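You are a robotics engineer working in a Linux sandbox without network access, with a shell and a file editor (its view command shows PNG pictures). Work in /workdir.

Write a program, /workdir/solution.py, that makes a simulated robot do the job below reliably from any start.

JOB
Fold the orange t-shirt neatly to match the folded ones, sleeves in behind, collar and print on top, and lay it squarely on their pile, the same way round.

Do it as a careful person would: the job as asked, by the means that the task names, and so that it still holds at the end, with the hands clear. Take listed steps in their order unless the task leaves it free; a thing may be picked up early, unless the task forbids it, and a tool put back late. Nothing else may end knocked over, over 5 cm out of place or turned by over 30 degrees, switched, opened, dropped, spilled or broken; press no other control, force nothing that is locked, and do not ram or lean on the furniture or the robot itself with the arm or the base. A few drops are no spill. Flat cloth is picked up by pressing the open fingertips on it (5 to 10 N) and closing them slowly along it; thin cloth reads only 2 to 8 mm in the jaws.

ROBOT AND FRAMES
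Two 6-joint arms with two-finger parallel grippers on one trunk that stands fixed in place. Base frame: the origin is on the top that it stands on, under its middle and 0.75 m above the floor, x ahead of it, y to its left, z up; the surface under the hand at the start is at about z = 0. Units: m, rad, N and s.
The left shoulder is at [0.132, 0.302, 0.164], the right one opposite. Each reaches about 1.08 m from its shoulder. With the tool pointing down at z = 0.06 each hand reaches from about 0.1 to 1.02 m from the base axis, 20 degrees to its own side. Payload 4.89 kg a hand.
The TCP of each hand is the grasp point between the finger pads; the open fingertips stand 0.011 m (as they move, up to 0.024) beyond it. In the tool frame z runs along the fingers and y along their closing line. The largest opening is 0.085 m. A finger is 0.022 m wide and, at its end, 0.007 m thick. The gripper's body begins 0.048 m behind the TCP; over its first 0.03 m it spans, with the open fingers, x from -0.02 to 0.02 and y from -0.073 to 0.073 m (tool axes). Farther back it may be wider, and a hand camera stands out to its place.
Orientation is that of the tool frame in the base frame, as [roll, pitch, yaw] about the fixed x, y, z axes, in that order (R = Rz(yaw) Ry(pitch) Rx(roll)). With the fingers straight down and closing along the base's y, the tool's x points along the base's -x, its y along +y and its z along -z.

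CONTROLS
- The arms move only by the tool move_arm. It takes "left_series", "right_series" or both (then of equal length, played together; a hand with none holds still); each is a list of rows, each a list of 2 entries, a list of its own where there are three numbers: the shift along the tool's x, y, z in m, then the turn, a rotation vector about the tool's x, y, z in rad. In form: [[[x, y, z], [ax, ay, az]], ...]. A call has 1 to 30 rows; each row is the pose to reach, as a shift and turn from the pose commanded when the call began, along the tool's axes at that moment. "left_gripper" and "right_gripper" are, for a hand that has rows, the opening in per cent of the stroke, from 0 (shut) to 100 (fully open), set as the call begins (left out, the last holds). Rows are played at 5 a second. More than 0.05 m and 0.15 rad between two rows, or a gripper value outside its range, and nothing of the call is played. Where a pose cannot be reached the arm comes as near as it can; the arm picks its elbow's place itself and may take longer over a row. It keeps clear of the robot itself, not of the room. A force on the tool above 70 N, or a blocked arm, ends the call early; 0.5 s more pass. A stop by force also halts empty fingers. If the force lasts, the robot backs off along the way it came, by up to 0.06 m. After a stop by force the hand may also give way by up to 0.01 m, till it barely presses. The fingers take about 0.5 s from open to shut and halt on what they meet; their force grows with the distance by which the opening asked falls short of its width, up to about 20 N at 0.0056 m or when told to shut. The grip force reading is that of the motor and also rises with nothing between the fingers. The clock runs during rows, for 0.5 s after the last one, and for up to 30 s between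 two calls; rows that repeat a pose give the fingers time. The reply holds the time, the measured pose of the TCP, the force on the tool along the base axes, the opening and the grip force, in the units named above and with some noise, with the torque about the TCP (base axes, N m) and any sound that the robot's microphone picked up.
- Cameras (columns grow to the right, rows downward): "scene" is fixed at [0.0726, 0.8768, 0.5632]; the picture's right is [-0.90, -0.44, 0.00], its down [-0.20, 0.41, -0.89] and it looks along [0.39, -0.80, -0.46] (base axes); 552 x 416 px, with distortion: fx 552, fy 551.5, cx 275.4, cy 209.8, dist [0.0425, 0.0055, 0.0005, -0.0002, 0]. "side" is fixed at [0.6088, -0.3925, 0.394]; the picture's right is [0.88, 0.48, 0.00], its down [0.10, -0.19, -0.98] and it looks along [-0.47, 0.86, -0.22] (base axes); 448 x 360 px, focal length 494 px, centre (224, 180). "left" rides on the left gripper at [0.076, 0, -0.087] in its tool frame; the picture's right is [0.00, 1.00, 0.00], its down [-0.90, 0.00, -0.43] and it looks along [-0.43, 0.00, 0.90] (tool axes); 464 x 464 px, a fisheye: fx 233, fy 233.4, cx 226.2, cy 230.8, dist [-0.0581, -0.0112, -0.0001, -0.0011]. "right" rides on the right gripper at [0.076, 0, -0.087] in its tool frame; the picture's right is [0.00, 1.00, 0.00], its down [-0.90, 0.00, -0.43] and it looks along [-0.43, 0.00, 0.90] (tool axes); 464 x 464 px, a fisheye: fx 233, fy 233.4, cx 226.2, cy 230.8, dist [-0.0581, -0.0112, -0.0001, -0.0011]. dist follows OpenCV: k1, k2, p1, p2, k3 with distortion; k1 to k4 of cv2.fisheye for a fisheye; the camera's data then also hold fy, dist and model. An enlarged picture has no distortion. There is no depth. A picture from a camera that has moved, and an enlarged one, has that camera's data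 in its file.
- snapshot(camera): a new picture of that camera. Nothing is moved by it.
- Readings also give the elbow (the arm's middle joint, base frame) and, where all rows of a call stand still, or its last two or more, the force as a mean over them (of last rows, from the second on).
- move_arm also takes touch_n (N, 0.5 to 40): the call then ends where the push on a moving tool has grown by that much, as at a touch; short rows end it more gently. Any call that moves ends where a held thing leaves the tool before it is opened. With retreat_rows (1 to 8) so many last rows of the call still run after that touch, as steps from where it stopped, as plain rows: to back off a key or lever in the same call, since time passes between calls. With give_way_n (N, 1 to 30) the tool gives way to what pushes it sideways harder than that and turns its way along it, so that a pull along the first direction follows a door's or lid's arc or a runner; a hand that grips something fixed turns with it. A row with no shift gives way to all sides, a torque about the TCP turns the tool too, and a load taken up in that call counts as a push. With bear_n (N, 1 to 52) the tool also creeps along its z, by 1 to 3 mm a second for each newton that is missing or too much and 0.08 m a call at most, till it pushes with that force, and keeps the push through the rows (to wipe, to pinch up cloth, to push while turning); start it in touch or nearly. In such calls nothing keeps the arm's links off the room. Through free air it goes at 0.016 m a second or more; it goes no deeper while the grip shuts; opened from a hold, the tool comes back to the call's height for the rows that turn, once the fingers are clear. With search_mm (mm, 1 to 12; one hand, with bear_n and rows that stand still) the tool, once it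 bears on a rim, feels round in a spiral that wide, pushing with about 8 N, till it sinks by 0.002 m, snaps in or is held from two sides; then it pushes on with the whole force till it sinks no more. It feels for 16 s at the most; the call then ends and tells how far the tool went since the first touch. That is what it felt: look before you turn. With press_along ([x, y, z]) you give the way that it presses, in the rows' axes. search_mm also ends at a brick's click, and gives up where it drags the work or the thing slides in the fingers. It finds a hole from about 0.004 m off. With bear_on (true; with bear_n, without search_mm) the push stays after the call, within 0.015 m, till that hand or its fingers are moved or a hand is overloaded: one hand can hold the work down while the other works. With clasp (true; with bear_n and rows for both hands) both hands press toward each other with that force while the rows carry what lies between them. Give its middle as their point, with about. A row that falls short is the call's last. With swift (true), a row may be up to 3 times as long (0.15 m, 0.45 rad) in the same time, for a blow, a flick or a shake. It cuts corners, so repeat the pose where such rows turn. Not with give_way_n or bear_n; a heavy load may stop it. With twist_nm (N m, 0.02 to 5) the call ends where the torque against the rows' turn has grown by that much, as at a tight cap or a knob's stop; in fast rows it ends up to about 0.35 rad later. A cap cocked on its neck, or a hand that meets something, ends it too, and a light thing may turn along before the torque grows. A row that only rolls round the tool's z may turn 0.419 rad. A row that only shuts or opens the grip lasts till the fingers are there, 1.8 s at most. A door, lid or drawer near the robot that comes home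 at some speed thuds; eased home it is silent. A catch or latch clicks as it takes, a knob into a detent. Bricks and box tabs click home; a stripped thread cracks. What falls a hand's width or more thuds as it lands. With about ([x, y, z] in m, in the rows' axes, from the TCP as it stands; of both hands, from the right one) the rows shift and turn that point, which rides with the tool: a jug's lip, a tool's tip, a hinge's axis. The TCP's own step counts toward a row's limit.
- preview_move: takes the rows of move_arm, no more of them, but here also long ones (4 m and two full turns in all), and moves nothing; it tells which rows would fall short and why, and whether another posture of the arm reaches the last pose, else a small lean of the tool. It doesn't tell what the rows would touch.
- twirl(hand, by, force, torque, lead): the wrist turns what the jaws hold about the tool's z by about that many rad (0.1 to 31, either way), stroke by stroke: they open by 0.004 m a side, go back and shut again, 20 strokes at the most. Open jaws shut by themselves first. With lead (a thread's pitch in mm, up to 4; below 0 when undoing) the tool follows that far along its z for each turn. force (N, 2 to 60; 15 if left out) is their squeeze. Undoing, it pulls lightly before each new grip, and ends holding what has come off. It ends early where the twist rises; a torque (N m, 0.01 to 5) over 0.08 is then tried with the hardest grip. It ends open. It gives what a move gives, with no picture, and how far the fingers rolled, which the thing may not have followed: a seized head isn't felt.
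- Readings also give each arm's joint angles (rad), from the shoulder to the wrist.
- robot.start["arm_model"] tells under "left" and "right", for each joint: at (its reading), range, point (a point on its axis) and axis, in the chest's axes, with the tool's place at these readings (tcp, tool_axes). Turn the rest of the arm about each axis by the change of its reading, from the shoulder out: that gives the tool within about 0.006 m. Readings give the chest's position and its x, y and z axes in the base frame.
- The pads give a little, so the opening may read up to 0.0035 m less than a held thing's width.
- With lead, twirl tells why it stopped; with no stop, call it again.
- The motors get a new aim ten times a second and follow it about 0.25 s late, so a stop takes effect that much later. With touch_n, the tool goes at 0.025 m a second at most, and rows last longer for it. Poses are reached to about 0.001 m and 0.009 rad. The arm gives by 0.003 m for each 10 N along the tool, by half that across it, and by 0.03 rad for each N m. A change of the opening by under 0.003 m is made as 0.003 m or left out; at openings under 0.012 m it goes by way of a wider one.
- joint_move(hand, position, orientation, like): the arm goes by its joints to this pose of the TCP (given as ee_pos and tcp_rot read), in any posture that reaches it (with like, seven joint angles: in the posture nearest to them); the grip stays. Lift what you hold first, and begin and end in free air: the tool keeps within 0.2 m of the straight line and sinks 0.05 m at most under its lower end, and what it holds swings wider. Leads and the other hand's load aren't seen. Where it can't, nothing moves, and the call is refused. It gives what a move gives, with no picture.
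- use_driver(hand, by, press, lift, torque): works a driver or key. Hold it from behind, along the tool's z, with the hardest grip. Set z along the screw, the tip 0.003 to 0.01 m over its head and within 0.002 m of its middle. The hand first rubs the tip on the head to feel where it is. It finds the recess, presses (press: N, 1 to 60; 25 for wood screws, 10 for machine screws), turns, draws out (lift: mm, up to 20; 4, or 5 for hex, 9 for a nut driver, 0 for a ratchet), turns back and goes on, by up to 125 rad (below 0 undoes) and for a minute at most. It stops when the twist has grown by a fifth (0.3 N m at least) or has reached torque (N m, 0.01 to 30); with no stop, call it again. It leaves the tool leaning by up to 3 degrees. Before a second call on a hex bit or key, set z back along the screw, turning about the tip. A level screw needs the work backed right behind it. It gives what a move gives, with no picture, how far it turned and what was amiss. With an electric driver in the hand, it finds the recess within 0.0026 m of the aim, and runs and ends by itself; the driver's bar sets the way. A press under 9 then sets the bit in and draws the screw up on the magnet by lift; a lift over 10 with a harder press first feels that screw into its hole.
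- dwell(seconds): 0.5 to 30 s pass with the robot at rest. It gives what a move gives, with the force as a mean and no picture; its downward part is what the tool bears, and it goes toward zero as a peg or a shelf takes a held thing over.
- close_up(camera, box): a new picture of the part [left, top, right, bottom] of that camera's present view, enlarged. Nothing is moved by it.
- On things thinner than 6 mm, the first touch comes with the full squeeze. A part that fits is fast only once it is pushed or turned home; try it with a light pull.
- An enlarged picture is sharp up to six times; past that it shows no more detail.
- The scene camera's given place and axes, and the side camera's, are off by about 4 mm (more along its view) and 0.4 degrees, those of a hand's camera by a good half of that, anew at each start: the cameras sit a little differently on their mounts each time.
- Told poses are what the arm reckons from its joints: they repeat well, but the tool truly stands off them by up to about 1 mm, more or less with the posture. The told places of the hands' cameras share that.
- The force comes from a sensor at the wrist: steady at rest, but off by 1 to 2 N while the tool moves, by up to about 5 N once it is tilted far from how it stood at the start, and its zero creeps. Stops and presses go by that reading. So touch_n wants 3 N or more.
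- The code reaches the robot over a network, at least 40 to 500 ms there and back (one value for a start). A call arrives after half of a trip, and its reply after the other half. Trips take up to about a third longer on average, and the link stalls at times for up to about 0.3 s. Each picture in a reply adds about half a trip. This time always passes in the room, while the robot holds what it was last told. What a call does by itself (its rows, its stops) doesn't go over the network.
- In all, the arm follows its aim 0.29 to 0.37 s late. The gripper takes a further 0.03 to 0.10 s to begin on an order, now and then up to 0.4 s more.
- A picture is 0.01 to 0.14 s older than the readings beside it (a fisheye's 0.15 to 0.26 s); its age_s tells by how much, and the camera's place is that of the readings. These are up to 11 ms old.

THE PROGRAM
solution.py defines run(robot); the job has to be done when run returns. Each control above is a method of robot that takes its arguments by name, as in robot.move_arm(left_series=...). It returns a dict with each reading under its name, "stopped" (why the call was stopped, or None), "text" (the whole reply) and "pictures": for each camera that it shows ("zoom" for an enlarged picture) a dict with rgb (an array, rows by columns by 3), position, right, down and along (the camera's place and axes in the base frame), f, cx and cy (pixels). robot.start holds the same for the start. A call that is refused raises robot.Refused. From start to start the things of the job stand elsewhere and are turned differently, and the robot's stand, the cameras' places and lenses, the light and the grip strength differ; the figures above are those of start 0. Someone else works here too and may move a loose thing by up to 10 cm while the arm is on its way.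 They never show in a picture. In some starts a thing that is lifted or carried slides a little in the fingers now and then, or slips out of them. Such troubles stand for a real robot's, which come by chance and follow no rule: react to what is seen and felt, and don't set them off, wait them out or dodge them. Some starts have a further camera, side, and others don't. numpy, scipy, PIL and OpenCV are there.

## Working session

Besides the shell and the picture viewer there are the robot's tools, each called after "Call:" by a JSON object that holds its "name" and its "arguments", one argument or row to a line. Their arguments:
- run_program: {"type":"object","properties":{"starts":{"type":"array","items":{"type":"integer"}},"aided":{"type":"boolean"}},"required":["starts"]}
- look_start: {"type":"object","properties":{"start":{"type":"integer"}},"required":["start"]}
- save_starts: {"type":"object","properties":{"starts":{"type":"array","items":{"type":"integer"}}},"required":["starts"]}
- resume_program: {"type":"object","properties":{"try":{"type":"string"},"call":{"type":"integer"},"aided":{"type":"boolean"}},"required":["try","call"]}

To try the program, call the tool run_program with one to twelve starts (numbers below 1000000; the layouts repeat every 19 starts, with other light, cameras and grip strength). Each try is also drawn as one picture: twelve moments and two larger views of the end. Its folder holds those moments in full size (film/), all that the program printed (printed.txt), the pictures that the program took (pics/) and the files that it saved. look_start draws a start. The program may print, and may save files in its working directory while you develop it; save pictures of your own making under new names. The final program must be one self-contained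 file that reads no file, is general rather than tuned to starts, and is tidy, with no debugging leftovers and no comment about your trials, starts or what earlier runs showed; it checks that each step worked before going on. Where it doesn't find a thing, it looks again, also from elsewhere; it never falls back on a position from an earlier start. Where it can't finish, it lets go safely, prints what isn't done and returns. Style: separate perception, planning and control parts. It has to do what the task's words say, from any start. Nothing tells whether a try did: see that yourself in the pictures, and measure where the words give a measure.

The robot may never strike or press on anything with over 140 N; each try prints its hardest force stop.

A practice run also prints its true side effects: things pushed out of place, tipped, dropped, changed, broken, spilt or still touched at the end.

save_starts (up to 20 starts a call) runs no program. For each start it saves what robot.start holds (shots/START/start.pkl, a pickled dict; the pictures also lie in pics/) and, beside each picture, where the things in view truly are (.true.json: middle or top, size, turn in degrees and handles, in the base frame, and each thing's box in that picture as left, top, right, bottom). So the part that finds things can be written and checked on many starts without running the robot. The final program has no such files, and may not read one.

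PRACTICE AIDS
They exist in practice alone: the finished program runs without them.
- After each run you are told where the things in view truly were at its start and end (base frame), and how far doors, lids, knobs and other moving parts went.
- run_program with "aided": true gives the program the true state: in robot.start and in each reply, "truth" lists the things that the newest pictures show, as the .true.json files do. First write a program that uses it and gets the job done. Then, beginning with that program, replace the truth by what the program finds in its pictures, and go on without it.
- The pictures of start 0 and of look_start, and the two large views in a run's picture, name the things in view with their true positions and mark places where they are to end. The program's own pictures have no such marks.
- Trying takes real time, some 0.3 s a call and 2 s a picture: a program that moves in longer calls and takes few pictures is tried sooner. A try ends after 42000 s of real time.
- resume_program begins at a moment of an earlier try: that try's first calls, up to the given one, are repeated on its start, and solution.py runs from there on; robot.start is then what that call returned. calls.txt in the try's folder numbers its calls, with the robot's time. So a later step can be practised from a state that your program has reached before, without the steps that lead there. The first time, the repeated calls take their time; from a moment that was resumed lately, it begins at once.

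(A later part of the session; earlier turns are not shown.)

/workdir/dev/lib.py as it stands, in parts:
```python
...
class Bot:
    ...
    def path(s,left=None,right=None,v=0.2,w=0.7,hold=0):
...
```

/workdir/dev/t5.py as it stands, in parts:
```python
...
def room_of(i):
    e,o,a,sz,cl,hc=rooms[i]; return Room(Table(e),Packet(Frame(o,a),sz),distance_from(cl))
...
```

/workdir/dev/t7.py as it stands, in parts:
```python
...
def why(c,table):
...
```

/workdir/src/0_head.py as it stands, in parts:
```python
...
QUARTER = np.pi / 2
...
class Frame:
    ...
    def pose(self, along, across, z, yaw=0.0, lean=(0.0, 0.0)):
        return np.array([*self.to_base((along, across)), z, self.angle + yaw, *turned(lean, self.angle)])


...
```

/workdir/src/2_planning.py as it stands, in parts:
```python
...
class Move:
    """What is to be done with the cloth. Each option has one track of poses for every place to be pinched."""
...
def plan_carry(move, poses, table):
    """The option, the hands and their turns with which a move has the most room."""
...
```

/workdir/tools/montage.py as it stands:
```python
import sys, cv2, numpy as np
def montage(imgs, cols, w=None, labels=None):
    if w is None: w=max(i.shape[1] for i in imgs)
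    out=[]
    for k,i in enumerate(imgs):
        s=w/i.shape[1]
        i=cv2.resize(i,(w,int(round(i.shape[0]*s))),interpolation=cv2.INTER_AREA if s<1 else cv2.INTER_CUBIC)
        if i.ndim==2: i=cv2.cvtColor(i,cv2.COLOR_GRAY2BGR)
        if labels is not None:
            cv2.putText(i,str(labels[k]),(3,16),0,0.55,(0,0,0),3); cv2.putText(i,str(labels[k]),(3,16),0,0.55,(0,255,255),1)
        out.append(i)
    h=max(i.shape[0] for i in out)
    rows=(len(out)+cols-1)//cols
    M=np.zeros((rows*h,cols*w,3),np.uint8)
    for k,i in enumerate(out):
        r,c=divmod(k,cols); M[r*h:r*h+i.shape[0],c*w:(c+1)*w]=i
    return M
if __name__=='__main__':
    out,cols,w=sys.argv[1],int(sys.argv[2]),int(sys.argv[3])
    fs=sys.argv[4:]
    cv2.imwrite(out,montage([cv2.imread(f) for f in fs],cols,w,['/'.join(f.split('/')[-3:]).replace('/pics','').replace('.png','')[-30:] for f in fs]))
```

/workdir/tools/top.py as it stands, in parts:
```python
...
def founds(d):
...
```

View /workdir/viz/a.png

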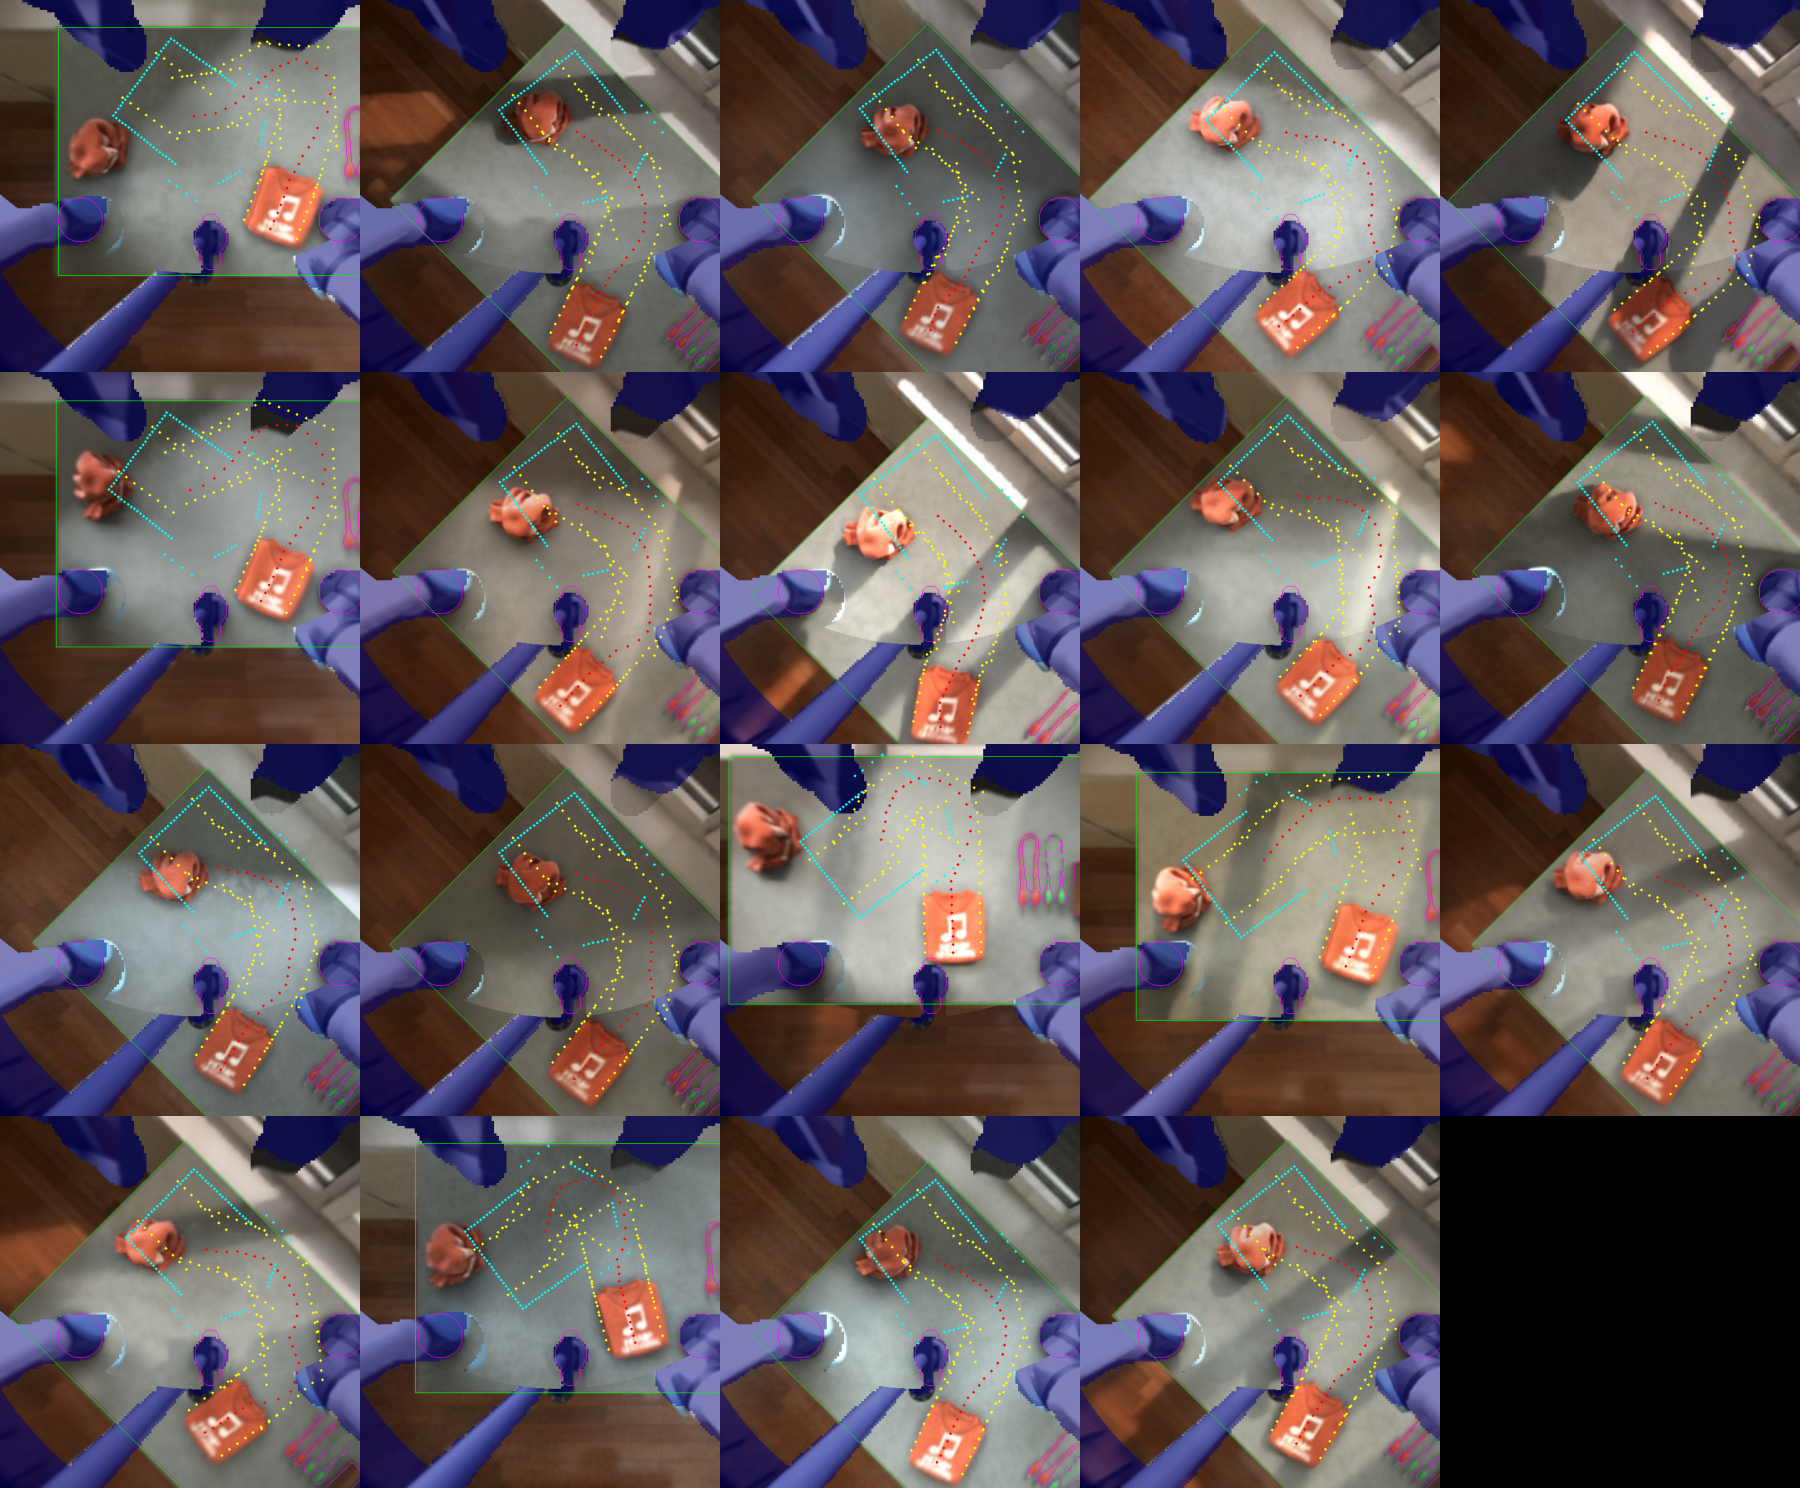

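```bash
cd /workdir; export OMP_NUM_THREADS=1 OPENBLAS_NUM_THREADS=1; cat dev/t6.py; cat > dev/t8.py <<'EOF'
exec(open('/workdir/dev/t7.py').read().split("if __name__=='__main__':\n  for i in map")[0])
for i in map(int,sys.argv[1:]):
    room=room_of(i); pile=room.pile.frame; poses={'left':np.array([0.36,0.36,0.42,0,0,0]),'right':np.array([0.3,0.04,0.42,0,0,0])}
    out=[]
    for a0 in (0.2,0.15,0.1,0.05,0.0,-0.05):
        A=np.linspace(a0,-0.095,8); Z=np.array([0.03 if a0>0.12 else 0.07,0.12,0.15,0.15,0.15,0.13,0.1,0.085])
        opts=[[np.array([pile.pose(a,s*0.068,z,y) for a,z in zip(A,Z)]) for s,y in zip((1,-1),ys)] for ys in itertools.product((QUARTER,0.0),repeat=2)]
        c=plan_carry(Move(opts[:1],0.04),poses,room.table); out.append('%.3f'%c.gap)
        if a0==0.1: w=why(c,room.table)
    print(i,pile.origin.round(2),round(np.degrees(pile.angle)),out,w)
EOF
time python dev/t8.py $(seq 0 18)
```

```text
exec(open('/workdir/dev/t5.py').read().split("if __name__=='__main__':\n  ims=[]\n  for i in range(19):\n    room=")[0])
class C: pass
def moves(i,room,lane):
    s,V=survey(i); heap=min(find_cloths(V('left',HEAP_LEVEL),room.table),key=lambda c:length(c.centre-rooms[i][5]))
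    yield 'S1',plan_draw_out(heap,lane,0.09)
    c=C(); c.centre=lane.to_base((0.25,0))
    yield 'S2',plan_corner_lift(lane.to_base([(0.12,0.1),(0.12,-0.11)]),c,lane)
    yield 'S3',plan_hem_lift(lane.to_base([(0.085,0.155),(0.085,-0.15)]),lane)
    for side in(1,-1): yield 'F%d'%side,plan_side_fold([(0.012,side*0.155),(0.315,side*0.205)],lane,side,room.table)
    yield 'H',plan_half_fold([(0.43,0.07),(0.43,-0.07)],lane)
    yield 'T',plan_tow(Packet(Frame(lane.to_base((0.105,0)),lane.angle+np.pi),np.array([0.225,0.18])),room)
if __name__=='__main__':
  for i in map(int,sys.argv[1:]):
    room=room_of(i); lane=plan_lane(room); poses={'left':np.array([0.36,0.36,0.42,0,0,0]),'right':np.array([0.3,0.04,0.42,0,0,0])}; o=[]
    for name,m in moves(i,room,lane):
        t=time.time()
        try:
            c=plan_carry(m,poses,room.table); o.append('%s:%s c%.1f g%.3f l%.2f (%.0fs)'%(name,''.join(h[0] for h in c.paths),c.cost,c.gap,max(length(p[:,4:]).max() for p in c.paths.values()),time.time()-t))
        except Trouble as e: o.append(name+':FAIL')
    print(i,' | '.join(o))
0 [ 0.11 -0.22] -20 ['0.013', '0.016', '0.016', '0.001', '-0.008', '-0.010'] ['r own 0.020 k7/11 b7', 'apart 0.016 k1 b37 b36']
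1 [-0.26 -0.06] -26 ['-0.000', '-0.031', '0.012', '0.029', '0.033', '0.026'] ['l post 0.012 k1/11 b36']
2 [-0.22 -0.04] -26 ['-0.026', '-0.038', '-0.012', '0.001', '0.035', '0.039'] ['l post -0.012 k1/11 b47']
3 [-0.23 -0.03] -48 ['0.006', '-0.018', '-0.020', '0.010', '0.029', '0.036'] ['l post -0.020 k1/11 b31']
4 [-0.24 -0.01] -50 ['-0.009', '-0.015', '-0.007', '0.017', '0.033', '0.033'] ['l post -0.007 k1/11 b36']
5 [ 0.11 -0.2 ] -24 ['0.020', '0.019', '0.015', '0.015', '0.009', '0.016'] ['r own 0.015 k1/11 b7', 'apart 0.021 k1 b37 b36']
6 [-0.24 -0.03] -42 ['-0.002', '-0.015', '-0.007', '0.017', '0.030', '0.029'] ['l post -0.007 k1/11 b31']
7 [-0.29 -0.05] -12 ['-0.028', '-0.022', '0.017', '0.031', '0.030', '0.032'] ['l post 0.017 k1/11 b48']
8 [-0.21 -0.09] -43 ['0.008', '0.000', '0.000', '-0.018', '0.011', '0.030'] ['l post 0.007 k2/11 b28']
9 [-0.21 -0.06] -25 ['-0.028', '-0.032', '-0.024', '0.001', '0.026', '0.028'] ['l post -0.024 k1/11 b34']
10 [-0.21 -0.08] -32 ['0.013', '-0.000', '-0.028', '0.000', '0.021', '0.045'] ['l post -0.028 k1/11 b34']
11 [-0.24 -0.07] -37 ['-0.007', '0.011', '-0.018', '0.008', '0.031', '0.032'] ['l post -0.018 k1/11 b31']
12 [ 0.18 -0.07] 1 ['-0.030', '-0.030', '-0.030', '-0.030', '-0.030', '-0.030'] ['l post -0.030 k8/11 b41']
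13 [ 0.13 -0.21] -20 ['0.019', '0.018', '0.019', '0.015', '0.016', '0.011'] ['r own 0.019 k7/11 b7']
14 [-0.24 -0.04] -34 ['-0.010', '-0.032', '-0.003', '0.012', '0.040', '0.036'] ['l post -0.003 k1/11 b34']
15 [-0.2  -0.05] -54 ['0.008', '-0.004', '-0.011', '-0.017', '0.013', '0.027'] ['l post -0.011 k1/11 b37']
16 [ 0.12 -0.19] 14 ['0.007', '0.007', '0.007', '0.007', '0.007', '-0.010'] ['l post 0.007 k8/11 b51', 'r own 0.013 k8/11 b7', 'apart 0.016 k8 b37 b36']
17 [-0.27 -0.06] -25 ['-0.011', '-0.031', '0.012', '0.031', '0.030', '0.026'] ['l post 0.012 k1/11 b30']
18 [-0.21 -0.06] -30 ['0.005', '-0.024', '-0.025', '0.005', '0.025', '0.032'] ['l post -0.025 k1/11 b34']
real	0m37.194s
user	0m32.673s
sys	0m4.513s
```

```bash
cd /workdir; for s in 69 70 73; do echo == $s; grep -n -E "meet|STOP|TROUBLE|LANE|CARRY|STEP" runs/018_start$s/log.txt | sed -e 's/NOTE stops so far.*//' | cut -c1-420 | tail -12; done
```

```text
== 69
23:STEP plan_draw_out after #11 t=16
24:CARRY cost 0.0 gap 0.103 cpu 0.1 l [0.447, 0.493] yaw 8 lean [0.0, 0.0]
39:STEP plan_corner_lift after #21 t=37
40:CARRY cost 0.3 gap 0.024 cpu 0.6 l [0.506, 0.264] yaw -133 lean [0.0, 0.0] r [0.358, 0.106] yaw 47 lean [0.0, 0.0]
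46:  #28 t=52.8 (147s) n=2 touch_n=3.0 l [0.554, 0.354, 0.478] o=0.0040 F=[-0.6, -1.5, -0.2] r [0.248, 0.112, 0.48] o=0.0040 F=[2.1, 1.6, -0.7] STOP stopped in row 2 (right hand): the force on the tool changed by as much as was asked; the commanded pose now l
57:STEP plan_hem_lift after #33 t=65
58:CARRY cost 0.9 gap 0.025 cpu 0.6 l [0.49, 0.335] yaw -63 lean [0.0, 0.0] r [0.255, 0.213] yaw 117 lean [0.0, 0.0]
66:  #42 t=84.2 (12s) n=3 l [0.426, 0.422, 0.071] o=0.0339 F=[1.2, 0.2, 0.0] r [0.216, 0.246, 0.058] o=0.0336 F=[0.4, 0.4, 0.1]  NOTE right hand out of reach, approached as far as the arm can: row 1 (row 1: the arm would meet the other arm; short by 0.014 m and 0.035 rad)
68:  #43 t=85.8 (3s) n=12 left_gripper=58.8 l [0.426, 0.422, 0.082] o=0.0499 F=[0.2, 0.5, -1.1] r [0.216, 0.246, 0.059] o=0.0496 F=[0.2, 0.8, 0.1]  NOTE left hand out of reach, approached as far as the arm can: row 1 (row 1: the arm would meet the other arm; short by 0.019 m and 0.0 rad) NOTE right hand out of reach, approached as far as the arm can: row 1 (row 1: the arm would meet the other arm; short by 0.033 m an
69:  #44 t=86.8 (3s) n=12 left_gripper=58.8 l [0.426, 0.422, 0.089] o=0.0499 F=[0.6, 0.5, -0.6] r [0.216, 0.246, 0.069] o=0.0496 F=[0.2, 0.4, 0.1]  NOTE left hand out of reach, approached as far as the arm can: row 1 (row 1: the arm would meet the other arm; short by 0.018 m and 0.0 rad) NOTE right hand out of reach, approached as far as the arm can: row 1 (row 1: the arm would meet the other arm; short by 0.024 m an
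70:TROUBLE in travel : a hand could not get to its place
71:TROUBLE in find : a hand could not get to its place
== 70
66:STEP plan_side_fold after #42 t=94
67:CARRY cost 0.1 gap 0.027 cpu 0.3 l [0.395, 0.318] yaw 127 lean [0.0, 0.0] r [0.607, 0.119] yaw 127 lean [0.0, 0.0]
79:STEP plan_side_fold after #51 t=111
80:CARRY cost 0.0 gap 0.038 cpu 0.3 l [0.184, 0.169] yaw 125 lean [0.0, 0.0] r [0.309, -0.136] yaw 125 lean [0.0, 0.0]
92:STEP plan_half_fold after #60 t=128
93:CARRY cost 3.2 gap 0.019 cpu 2.5 l [0.584, -0.035] yaw -143 lean [0.0, 0.0] r [0.473, -0.12] yaw 37 lean [0.0, 0.0]
100:  #68 t=150.4 (18s) n=3 l [0.324, 0.308, 0.084] o=0.0341 F=[0.0, 0.0, 0.0] r [0.218, 0.216, 0.066] o=0.0343 F=[0.0, -0.7, 0.0]  NOTE right hand out of reach, approached as far as the arm can: row 1 (row 1: the arm would meet the other arm; short by 0.02 m and 0.052 rad)
102:  #69 t=152.3 (8s) n=15 left_gripper=58.8 l [0.325, 0.307, 0.104] o=0.0499 F=[-0.2, -0.2, -0.3] r [0.218, 0.215, 0.068] o=0.0504 F=[0.0, -0.8, -0.5]  NOTE left hand out of reach, approached as far as the arm can: row 1 (row 1: the arm would meet the other arm; short by 0.004 m and 0.0 rad) NOTE right hand out of reach, approached as far as the arm can: row 1 (row 1: the arm would meet the other arm; short by 0.03
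103:  #70 t=153.2 (2s) n=15 left_gripper=58.8 l [0.325, 0.307, 0.104] o=0.0499 F=[-0.3, -0.1, -0.5] r [0.218, 0.215, 0.068] o=0.0504 F=[-0.1, -0.8, -0.5] STOP stopped in row 1 (left hand): the arm was blocked (arm near the other arm); the commanded pose is now the meas NOTE right hand out of reach, approached as far as the arm can: row 1 (row 1: the arm would meet the other arm; short by 0.03 m and 0.0 rad) 
104:TROUBLE in travel : a hand could not get to its place
105:TROUBLE in find : a hand could not get to its place
106:  #71 t=154.1 (2s) n=3 l [0.325, 0.307, 0.104] o=0.0499 F=[-0.6, 0.1, -0.4] r [0.218, 0.215, 0.068] o=0.0504 F=[0.0, -0.8, -0.1] STOP stopped in row 1 (left hand): the arm was blocked (arm near the other arm); the commanded pose is now the meas NOTE right hand out of reach, approached as far as the arm can: row 1 (row 1: the arm would meet the other arm; short by 0.03 m and 0.0 rad) 
== 73
96:STEP plan_half_fold after #62 t=118
97:CARRY cost 5.1 gap 0.017 cpu 2.6 r [0.567, -0.007] yaw 37 lean [0.24, 0.18] l [0.46, -0.098] yaw 37 lean [-0.08, -0.06]
99:  #65 t=127.8 (9s) n=3 left_gripper=47.1 l [0.46, -0.098, 0.036] o=0.0394 F=[-0.1, -0.1, 0.2] r [0.567, -0.006, 0.058] o=0.0401 F=[-0.1, -0.7, 0.5]  NOTE right hand out of reach, approached as far as the arm can: row 2 (row 2: the arm would meet the other arm; short by 0.022 m and 0.035 rad)
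102:  #68 t=131.5 (17s) n=1 right_gripper=47.1 r [0.566, -0.007, 0.052] o=0.0401 F=[-0.5, -1.1, 0.3]  NOTE right hand out of reach, approached as far as the arm can: row 1 (row 1: the arm would meet the other arm; short by 0.006 m and 0.017 rad)
103:  #69 t=132.6 (17s) n=2 right_gripper=47.1 r [0.566, -0.007, 0.052] o=0.0401 F=[-0.4, -1.1, 0.2]  NOTE right hand out of reach, approached as far as the arm can: row 1 (row 1: the arm would meet the other arm; short by 0.013 m and 0.0 rad)
104:  #70 t=133.6 (19s) n=1 bear_n=8.0 r [0.566, -0.007, 0.052] o=0.0401 F=[-0.5, -1.2, 0.5]  NOTE right hand out of reach, approached as far as the arm can: row 1 (row 1: the arm would meet the robot's body; short by 0.0 m and 0.0 rad)
106:  #72 t=136.4 (26s) n=1 right_gripper=47.1 r [0.565, -0.007, 0.052] o=0.0401 F=[-0.1, -0.6, 1.1]  NOTE right hand out of reach, approached as far as the arm can: row 1 (row 1: the arm would meet the other arm; short by 0.007 m and 0.0 rad)
107:  #73 t=137.4 (18s) n=2 right_gripper=47.1 r [0.566, -0.007, 0.051] o=0.0401 F=[-0.2, -0.7, 1.2]  NOTE right hand out of reach, approached as far as the arm can: row 1 (row 1: the arm would meet the other arm; short by 0.013 m and 0.0 rad)
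108:  #74 t=138.5 (17s) n=1 bear_n=10.0 r [0.566, -0.007, 0.051] o=0.0401 F=[0.0, -0.7, 1.0]  NOTE right hand out of reach, approached as far as the arm can: row 1 (row 1: the arm would meet the robot's body; short by 0.0 m and 0.0 rad)
111:  #77 t=142.7 (12s) n=2 l [0.461, -0.098, 0.057] o=0.0401 F=[-0.7, -0.2, -0.6] r [0.566, -0.007, 0.084] o=0.0401 F=[-0.6, -0.3, 0.5]  NOTE left hand out of reach, approached as far as the arm can: row 1 (row 1: the arm would meet the other arm; short by 0.019 m and 0.0 rad)
112:TROUBLE in grasp : the fingers came up empty
113:  #78 t=143.9 (2s) n=3 l [0.461, -0.098, 0.1] o=0.0401 F=[-0.1, 0.0, -0.4] r [0.566, -0.007, 0.135] o=0.0401 F=[0.7, -0.2, 0.7]  NOTE left hand out of reach, approached as far as the arm can: row 2 (row 2: the arm would meet the other arm; short by 0.026 m and 0.0 rad)
```

```bash
cd /workdir; grep -v "^PILE" runs/018_start72/log.txt | sed -e 's/NOTE stops so far.*//' | sed -n '/FOUND v05/,/FOUND v06/p' | cut -c1-400; grep TABLE runs/018_start72/log.txt; python tools/top.py 300 -6 0 runs/018_start60 runs/018_start64 runs/018_start72 runs/018_start74
```

```text
FOUND v05 #41 c=[0.348, 0.015] area=0.139 span=0.501 unseen=0.00 white=0
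TRUTH c [0.341, 0.008, 0.005] own [[0.398, 0.261, 0.002], [0.601, 0.057, 0.002], [0.406, -0.163, 0.001], [0.128, 0.078, 0.005]] neck [0.199, -0.126, 0.003] open 0.9 top 0.037
FIT () [0.503, 0.163] -135.4 misfit 0.009
STEP plan_side_fold after #41 t=88
CARRY cost 0.3 gap 0.025 cpu 0.3 l [0.588, 0.051] yaw 45 lean [0.0, 0.0] r [0.42, -0.174] yaw -45 lean [-0.07, 0.07]
  #42 t=92.2 (8s) n=15 left_gripper=41.2 l [0.588, 0.052, 0.115] o=0.0349 F=[-0.2, -0.1, 0.1] r [0.423, -0.176, 0.117] o=0.0356 F=[0.9, -0.4, 0.0] 
  #44 t=93.7 (3s) n=3 left_gripper=41.2 l [0.588, 0.051, 0.077] o=0.0349 F=[-0.1, -0.3, -0.6] r [0.422, -0.174, 0.084] o=0.0356 F=[-0.4, -0.3, 0.3] STOP stopped in row 3 (right hand): the arm was blocked (forearm on something outside); the commanded pose is now t NOTE the right forearm leant on something, up to 68 N NOTE hardest press of base, trunk or arm so far: 65 N 
  #45 t=94.7 (2s) n=1 bear_n=6.0 l [0.588, 0.052, 0.076] o=0.0349 F=[0.3, -0.3, -0.2] r [0.423, -0.174, 0.084] o=0.0356 F=[0.1, 0.1, 0.2]  NOTE the right forearm leant on something, up to 13 N NOTE hardest press of base, trunk or arm so far: 65 N 
  #46 t=96.3 (4s) n=1 left_gripper=0.0 l [0.588, 0.052, 0.079] o=0.0000 F=[0.5, 0.1, -0.5] r [0.422, -0.174, 0.084] o=0.0000 F=[0.1, -0.3, 0.6]  NOTE the right forearm leant on something, up to 13 N NOTE hardest press of base, trunk or arm so far: 65 N 
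  #47 t=98.2 (15s) n=1 left_gripper=41.2 l [0.588, 0.051, 0.062] o=0.0349 F=[0.3, -0.3, -0.9] r [0.409, -0.167, 0.064] o=0.0349 F=[0.5, -0.5, 0.2] STOP stopped in row 1 (right hand): the arm was blocked (forearm on something outside); the commanded pose is now t NOTE the right forearm leant on something, up to 73 N NOTE hardest press of base, trunk or arm so far: 72 N 
  #48 t=99.4 (18s) n=2 left_gripper=41.2 l [0.588, 0.051, 0.026] o=0.0351 F=[-0.3, -0.3, 2.8] r [0.42, -0.174, 0.027] o=0.0351 F=[-1.1, 0.0, 4.9]  NOTE the right forearm leant on something, up to 10 N NOTE hardest press of base, trunk or arm so far: 72 N 
  #49 t=100.4 (23s) n=1 bear_n=8.0 l [0.588, 0.051, 0.025] o=0.0351 F=[-0.2, -1.1, 6.3]  NOTE hardest press of base, trunk or arm so far: 72 N 
  #50 t=102.1 (44s) n=1 left_gripper=0.0 l [0.587, 0.052, 0.026] o=0.0024 F=[-0.8, -0.4, 5.2] r [0.421, -0.174, 0.028] o=0.0076 F=[-0.6, -0.2, 3.2]  NOTE hardest press of base, trunk or arm so far: 72 N 
  #51 t=104.9 (74s) n=10 l [0.516, 0.125, 0.034] o=0.0024 F=[0.4, -0.4, 0.6] r [0.288, -0.04, 0.037] o=0.0071 F=[1.9, -0.1, 1.2]  NOTE hardest press of base, trunk or arm so far: 72 N 
  #52 t=106.1 (31s) n=1 left_gripper=35.0 l [0.516, 0.125, 0.034] o=0.0295 F=[1.1, -0.4, 0.2] r [0.288, -0.04, 0.037] o=0.0293 F=[1.1, 0.0, 0.2]  NOTE hardest press of base, trunk or arm so far: 72 N 
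  #53 t=107.5 (26s) n=3 l [0.502, 0.139, 0.134] o=0.0295 F=[0.5, -0.1, -0.8] r [0.274, -0.026, 0.137] o=0.0293 F=[0.2, -0.3, 0.1]  NOTE hardest press of base, trunk or arm so far: 72 N 
  view right [0.4, -0.04, 0.33, -0.79, 0.07, 0.05] cpu 0.1
  #54 t=110.2 (5s) n=9 left_gripper=58.8 l [0.535, 0.19, 0.418] o=0.0504 F=[0.0, -0.3, -0.6] r [0.398, -0.043, 0.33] o=0.0504 F=[-0.3, 0.2, 0.1]  NOTE hardest press of base, trunk or arm so far: 72 N 
FOUND v06 #55 c=[0.315, 0.054] area=0.101 span=0.475 unseen=0.00 white=0
TABLE ['45:0.544', '135:0.367', '-45:0.434w']
```

View /workdir/viz/a.png

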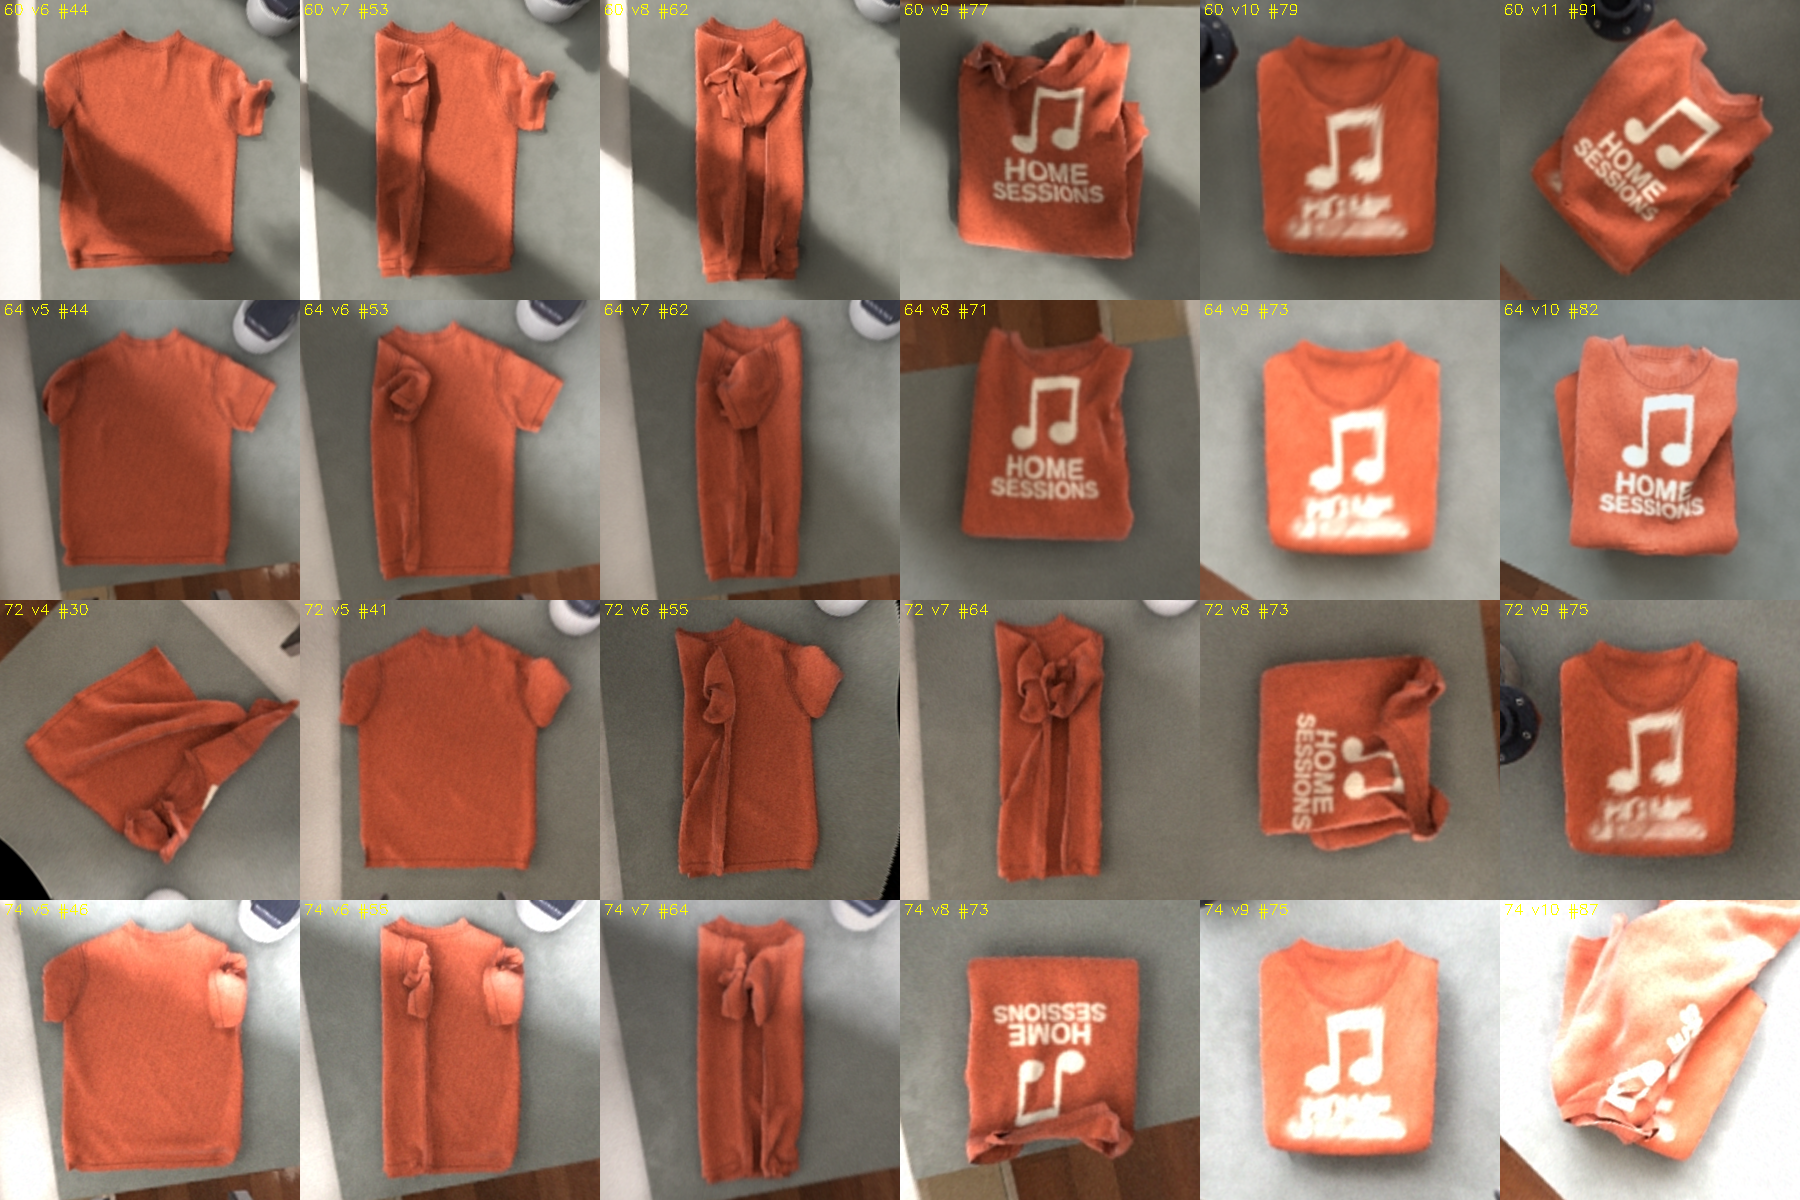

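```bash
cd /workdir; for s in 57 60 63 64 65 72 74; do echo == $s; sed -e 's/NOTE stops so far.*//; s/NOTE hardest.*//' runs/018_start$s/log.txt | sed -n '/^FIT (1, -1)/,/^PACKET/p' | grep -v -E "view|FOUND|STEP" | cut -c1-200 | grep -E "FIT|CARRY|gripper=0.0|n=1[6-9] l|TRUTH|bear|STOP"; done
```

```text
== 57
FIT (1, -1) [0.518, 0.235] -126.7 misfit 0.009
CARRY cost 0.3 gap 0.045 cpu 0.5 r [0.325, -0.141] yaw 143 lean [0.0, 0.0] l [0.213, -0.058] yaw -37 lean [0.0, 0.0]
  #65 t=137.7 (43s) n=1 left_gripper=0.0 l [0.214, -0.058, 0.027] o=0.0020 F=[1.9, 1.0, 8.4] r [0.325, -0.142, 0.028] o=0.0020 F=[0.5, 1.8, 5.2] 
  #66 t=142.3 (98s) n=18 l [0.454, 0.266, 0.044] o=0.0015 F=[-0.2, -1.1, 0.3] r [0.566, 0.182, 0.038] o=0.0020 F=[0.1, -0.4, 0.7] 
TRUTH c [0.442, 0.133, 0.016] own [[0.482, 0.216, 0.009], [0.532, 0.201, 0.013], [0.469, 0.034, 0.011], [0.393, 0.112, 0.008]] neck [0.511, 0.224, 0.017] open 0.25 top 0.043
== 60
FIT (1, -1) [0.505, 0.167] -136.6 misfit 0.011
CARRY cost 0.6 gap 0.031 cpu 1.4 r [0.238, -0.183] yaw 133 lean [0.0, 0.0] l [0.153, -0.07] yaw 43 lean [0.0, 0.0]
  #66 t=136.8 (25s) n=1 left_gripper=0.0 l [0.155, -0.071, 0.027] o=0.0048 F=[1.6, -2.0, 2.7] r [0.238, -0.182, 0.026] o=0.0000 F=[-0.1, 1.3, 6.9] 
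  #69 t=141.3 (38s) n=1 right_gripper=0.0 r [0.238, -0.182, 0.027] o=0.0000 F=[2.3, 1.7, 8.8] 
  #72 t=145.2 (26s) n=1 right_gripper=0.0 r [0.239, -0.182, 0.028] o=0.0032 F=[1.4, 1.6, 9.3] 
  #73 t=149.6 (98s) n=18 l [0.448, 0.21, 0.045] o=0.0040 F=[-0.2, 0.5, 0.0] r [0.557, 0.118, 0.044] o=0.0032 F=[0.6, 0.0, -0.4] 
TRUTH c [0.442, 0.107, 0.015] own [[0.459, 0.151, 0.009], [0.492, 0.106, 0.008], [0.526, 0.049, 0.021], [0.481, 0.141, 0.007]] neck [0.513, 0.174, 0.026] open 0.27 top 0.044
== 63
FIT (1, -1) [0.521, 0.114] -139.6 misfit 0.011
CARRY cost 0.2 gap 0.022 cpu 0.6 r [0.248, -0.211] yaw 130 lean [0.0, 0.0] l [0.159, -0.102] yaw -50 lean [0.0, 0.0]
  #63 t=149.8 (45s) n=1 left_gripper=0.0 l [0.16, -0.102, 0.028] o=0.0016 F=[1.2, 1.0, 7.1] r [0.249, -0.21, 0.027] o=0.0019 F=[0.5, 2.0, 8.5] 
  #64 t=154.4 (95s) n=18 l [0.465, 0.159, 0.045] o=0.0016 F=[-0.6, 0.2, -0.8] r [0.558, 0.054, 0.044] o=0.0019 F=[-1.3, 2.2, 2.5] 
TRUTH c [0.427, 0.031, 0.017] own [[0.477, 0.132, 0.014], [0.523, 0.08, 0.015], [0.475, -0.055, 0.017], [0.368, 0.031, 0.021]] neck [0.511, 0.106, 0.012] open 0.25 top 0.05
== 64
FIT (1, -1) [0.491, 0.104] -142.0 misfit 0.013
CARRY cost 1.1 gap 0.026 cpu 2.1 r [0.212, -0.203] yaw 128 lean [0.0, 0.0] l [0.116, -0.1] yaw 38 lean [0.0, 0.0]
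  #66 t=129.3 (36s) n=1 left_gripper=0.0 l [0.117, -0.101, 0.026] o=0.0031 F=[0.6, -2.2, 5.6] r [0.214, -0.202, 0.028] o=0.0031 F=[1.6, 0.9, 9.5] 
  #67 t=133.7 (101s) n=18 l [0.442, 0.154, 0.044] o=0.0031 F=[0.0, -1.7, 1.0] r [0.519, 0.036, 0.045] o=0.0031 F=[1.3, 1.7, 1.7] 
TRUTH c [0.43, 0.061, 0.016] own [[0.471, 0.11, 0.009], [0.485, 0.07, 0.013], [0.44, 0.07, 0.018], [0.476, 0.063, 0.011]] neck [0.524, 0.126, -0.014] open 0.26 top 0.045
== 65
FIT (1, -1) [0.524, 0.132] -134.0 misfit 0.010
CARRY cost 0.1 gap 0.040 cpu 0.6 r [0.284, -0.217] yaw 136 lean [0.0, 0.0] l [0.187, -0.116] yaw -44 lean [0.0, 0.0]
  #65 t=125.6 (38s) n=1 left_gripper=0.0 l [0.188, -0.117, 0.027] o=0.0025 F=[-0.6, 0.8, 10.5] r [0.282, -0.213, 0.028] o=0.0029 F=[-0.2, 1.3, 5.6] 
  #66 t=130.1 (94s) n=18 l [0.461, 0.168, 0.043] o=0.0025 F=[0.6, -0.1, 1.4] r [0.566, 0.073, 0.043] o=0.0029 F=[-0.7, 1.0, 1.0] 
  #69 t=136.9 (9s) n=16 left_gripper=58.8 l [0.505, 0.001, 0.296] o=0.0504 F=[0.3, 0.1, 0.0] r [0.234, -0.014, 0.42] o=0.0497 F=[-0.1, 0.2, 0.0] 
TRUTH c [0.44, 0.047, 0.016] own [[0.476, 0.139, 0.013], [0.518, 0.119, 0.009], [0.442, -0.041, 0.022], [0.362, 0.071, 0.011]] neck [0.529, 0.119, 0.012] open 0.27 top 0.046
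== 72
FIT (1, -1) [0.498, 0.174] -138.2 misfit 0.008
CARRY cost 0.7 gap 0.019 cpu 1.4 r [0.236, -0.155] yaw 132 lean [0.0, 0.0] l [0.149, -0.044] yaw 42 lean [0.0, 0.0]
  #68 t=134.7 (40s) n=1 left_gripper=0.0 l [0.15, -0.045, 0.026] o=0.0028 F=[1.1, -2.0, 3.3] r [0.237, -0.153, 0.028] o=0.0020 F=[0.4, 0.5, 5.7]  
  #69 t=139.1 (96s) n=18 l [0.433, 0.21, 0.043] o=0.0028 F=[0.8, -1.9, -0.2] r [0.533, 0.111, 0.045] o=0.0020 F=[-1.5, -0.3, 0.2]  
TRUTH c [0.43, 0.116, 0.016] own [[0.469, 0.174, 0.012], [0.503, 0.149, 0.013], [0.477, 0.016, 0.007], [0.47, 0.164, 0.009]] neck [0.485, 0.127, 0.037] open 0.25 top 0.061
== 74
FIT (1, -1) [0.487, 0.112] -145.8 misfit 0.010
CARRY cost 5.4 gap 0.008 cpu 2.4 r [0.183, -0.179] yaw 124 lean [0.0, 0.0] l [0.107, -0.061] yaw -146 lean [0.41, 0.28]
  #65 t=142.5 (11s) n=16 left_gripper=47.1 l [0.106, -0.061, 0.115] o=0.0403 F=[0.6, -0.2, 0.4] r [0.183, -0.18, 0.114] o=0.0403 F=[0.2, 0.5, -0.8] 
  #68 t=146.6 (40s) n=1 left_gripper=0.0 l [0.107, -0.062, 0.029] o=0.0023 F=[1.4, -1.7, 4.7] r [0.185, -0.178, 0.028] o=0.0023 F=[0.7, 2.9, 7.6] 
  #69 t=151.2 (109s) n=19 l [0.432, 0.16, 0.044] o=0.0023 F=[0.6, -0.4, 1.5] r [0.513, 0.045, 0.044] o=0.0023 F=[-1.0, 0.1, 2.7] 
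TRUTH c [0.424, 0.065, 0.015] own [[0.454, 0.112, 0.008], [0.47, 0.091, 0.012], [0.495, 0.003, 0.016], [0.468, 0.088, 0.015]] neck [0.474, 0.099, 0.039] open 0.25 top 0.066
```

```bash
cd /workdir; for s in 57 64 72 74; do echo == $s; sed -e 's/NOTE stops so far.*//; s/NOTE hardest.*//' runs/018_start$s/log.txt | sed -n '/^FIT (1, -1)/,/^PACKET/p' | cut -c1-220 | grep -A5 -E "n=1[6-9] l \["; ls runs/018_start$s/film | tr '\n' ' '; done; python - <<'EOF'
import sys,glob,cv2
sys.path.insert(0,'tools')
from top import *
ims=[]
for s in (57,64,72,74):
    F=founds('runs/018_start%d'%s)
    f=[f for f in F if f['span']<0.3 and f['call']>60][0]
    ims.append(cv2.imread(f['png']))
cv2.imwrite('viz/a.png',montage(ims,4,464))
EOF
```

```text
== 57
  #66 t=142.3 (98s) n=18 l [0.454, 0.266, 0.044] o=0.0015 F=[-0.2, -1.1, 0.3] r [0.566, 0.182, 0.038] o=0.0020 F=[0.1, -0.4, 0.7] 
  #67 t=143.7 (29s) n=1 left_gripper=40.0 l [0.453, 0.267, 0.044] o=0.0336 F=[-0.1, -1.1, 0.2] r [0.566, 0.182, 0.038] o=0.0340 F=[0.3, -0.5, 0.5] 
  #68 t=145.5 (21s) n=4 l [0.466, 0.282, 0.144] o=0.0336 F=[-0.2, 0.0, -0.7] r [0.579, 0.199, 0.145] o=0.0340 F=[0.4, -0.6, -0.5] 
  view right [0.39, 0.19, 0.29, 2.49, -0.01, -0.01] cpu 0.1
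  #69 t=148.5 (5s) n=10 left_gripper=58.8 l [0.551, 0.423, 0.419] o=0.0496 F=[-0.2, 0.3, -0.8] r [0.397, 0.197, 0.288] o=0.0500 F=[0.6, -0.1, -0.5] 
FOUND v08 #70 c=[0.445, 0.145] area=0.037 span=0.259 unseen=0.00 white=1633
00_0s.png 01_11s.png 02_30s.png 03_42s.png 04_55s.png 05_67s.png 06_85s.png 07_100s.png 08_114s.png 09_134s.png 10_161s.png 11_179s.png == 64
  #67 t=133.7 (101s) n=18 l [0.442, 0.154, 0.044] o=0.0031 F=[0.0, -1.7, 1.0] r [0.519, 0.036, 0.045] o=0.0031 F=[1.3, 1.7, 1.7] 
  #68 t=135.2 (40s) n=1 left_gripper=40.0 l [0.442, 0.154, 0.044] o=0.0340 F=[-0.2, -1.0, 0.2] r [0.519, 0.036, 0.045] o=0.0340 F=[1.6, 0.5, 0.5] 
  #69 t=136.6 (28s) n=3 l [0.457, 0.166, 0.144] o=0.0343 F=[0.2, -2.0, -0.8] r [0.533, 0.049, 0.144] o=0.0340 F=[0.9, 0.5, -0.3] 
  view left [0.47, 0.09, 0.3, 0.66, 0.01, -0.03] cpu 0.1
  #70 t=139.8 (19s) n=12 left_gripper=58.8 l [0.466, 0.088, 0.294] o=0.0503 F=[0.1, -0.8, -0.5] r [0.377, -0.166, 0.419] o=0.0500 F=[0.6, 0.6, 0.3] 
FOUND v08 #71 c=[0.425, 0.055] area=0.034 span=0.264 unseen=0.00 white=1577
00_0s.png 01_19s.png 02_37s.png 03_44s.png 04_59s.png 05_74s.png 06_91s.png 07_102s.png 08_115s.png 09_126s.png 10_145s.png 11_165s.png == 72
  #69 t=139.1 (96s) n=18 l [0.433, 0.21, 0.043] o=0.0028 F=[0.8, -1.9, -0.2] r [0.533, 0.111, 0.045] o=0.0020 F=[-1.5, -0.3, 0.2]  
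  #70 t=140.3 (33s) n=1 left_gripper=40.0 l [0.433, 0.21, 0.043] o=0.0340 F=[0.5, -1.2, -0.4] r [0.533, 0.111, 0.045] o=0.0340 F=[-1.3, -0.4, -0.3]  
  #71 t=141.7 (29s) n=3 l [0.447, 0.223, 0.143] o=0.0340 F=[0.2, -0.4, -0.9] r [0.547, 0.124, 0.145] o=0.0340 F=[0.1, 0.3, -0.2]  
  view left [0.47, 0.16, 0.29, 0.74, -0.01, -0.0] cpu 0.1
  #72 t=144.9 (15s) n=12 left_gripper=58.8 l [0.474, 0.161, 0.291] o=0.0500 F=[0.2, 0.3, -0.6] r [0.397, -0.108, 0.42] o=0.0500 F=[0.2, 0.0, 0.6]  
FOUND v08 #73 c=[0.427, 0.115] area=0.036 span=0.258 unseen=0.00 white=1355
00_0s.png 01_11s.png 02_30s.png 03_42s.png 04_58s.png 05_70s.png 06_79s.png 07_92s.png 08_105s.png 09_120s.png 10_139s.png 11_153s.png == 74
  #69 t=151.2 (109s) n=19 l [0.432, 0.16, 0.044] o=0.0023 F=[0.6, -0.4, 1.5] r [0.513, 0.045, 0.044] o=0.0023 F=[-1.0, 0.1, 2.7] 
  #70 t=152.5 (31s) n=1 left_gripper=40.0 l [0.432, 0.16, 0.044] o=0.0338 F=[-0.1, 0.4, 1.2] r [0.514, 0.045, 0.044] o=0.0346 F=[-0.3, 0.0, 1.7] 
  #71 t=153.9 (28s) n=3 l [0.448, 0.172, 0.144] o=0.0346 F=[-0.2, -0.1, -0.1] r [0.53, 0.056, 0.144] o=0.0346 F=[-1.1, -0.9, -0.6] 
  view right [0.35, 0.11, 0.29, 2.17, -0.0, 0.01] cpu 0.1
  #72 t=157.7 (15s) n=13 left_gripper=58.8 l [0.59, 0.251, 0.418] o=0.0505 F=[-0.4, -0.6, 0.1] r [0.352, 0.111, 0.292] o=0.0505 F=[-0.1, 0.1, 0.0] 
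FOUND v08 #73 c=[0.42, 0.061] area=0.036 span=0.275 unseen=0.00 white=1318
00_0s.png 01_13s.png 02_40s.png 03_53s.png 04_63s.png 05_83s.png 06_100s.png 07_118s.png 08_133s.png 09_151s.png 10_185s.png 11_205s.png 
```

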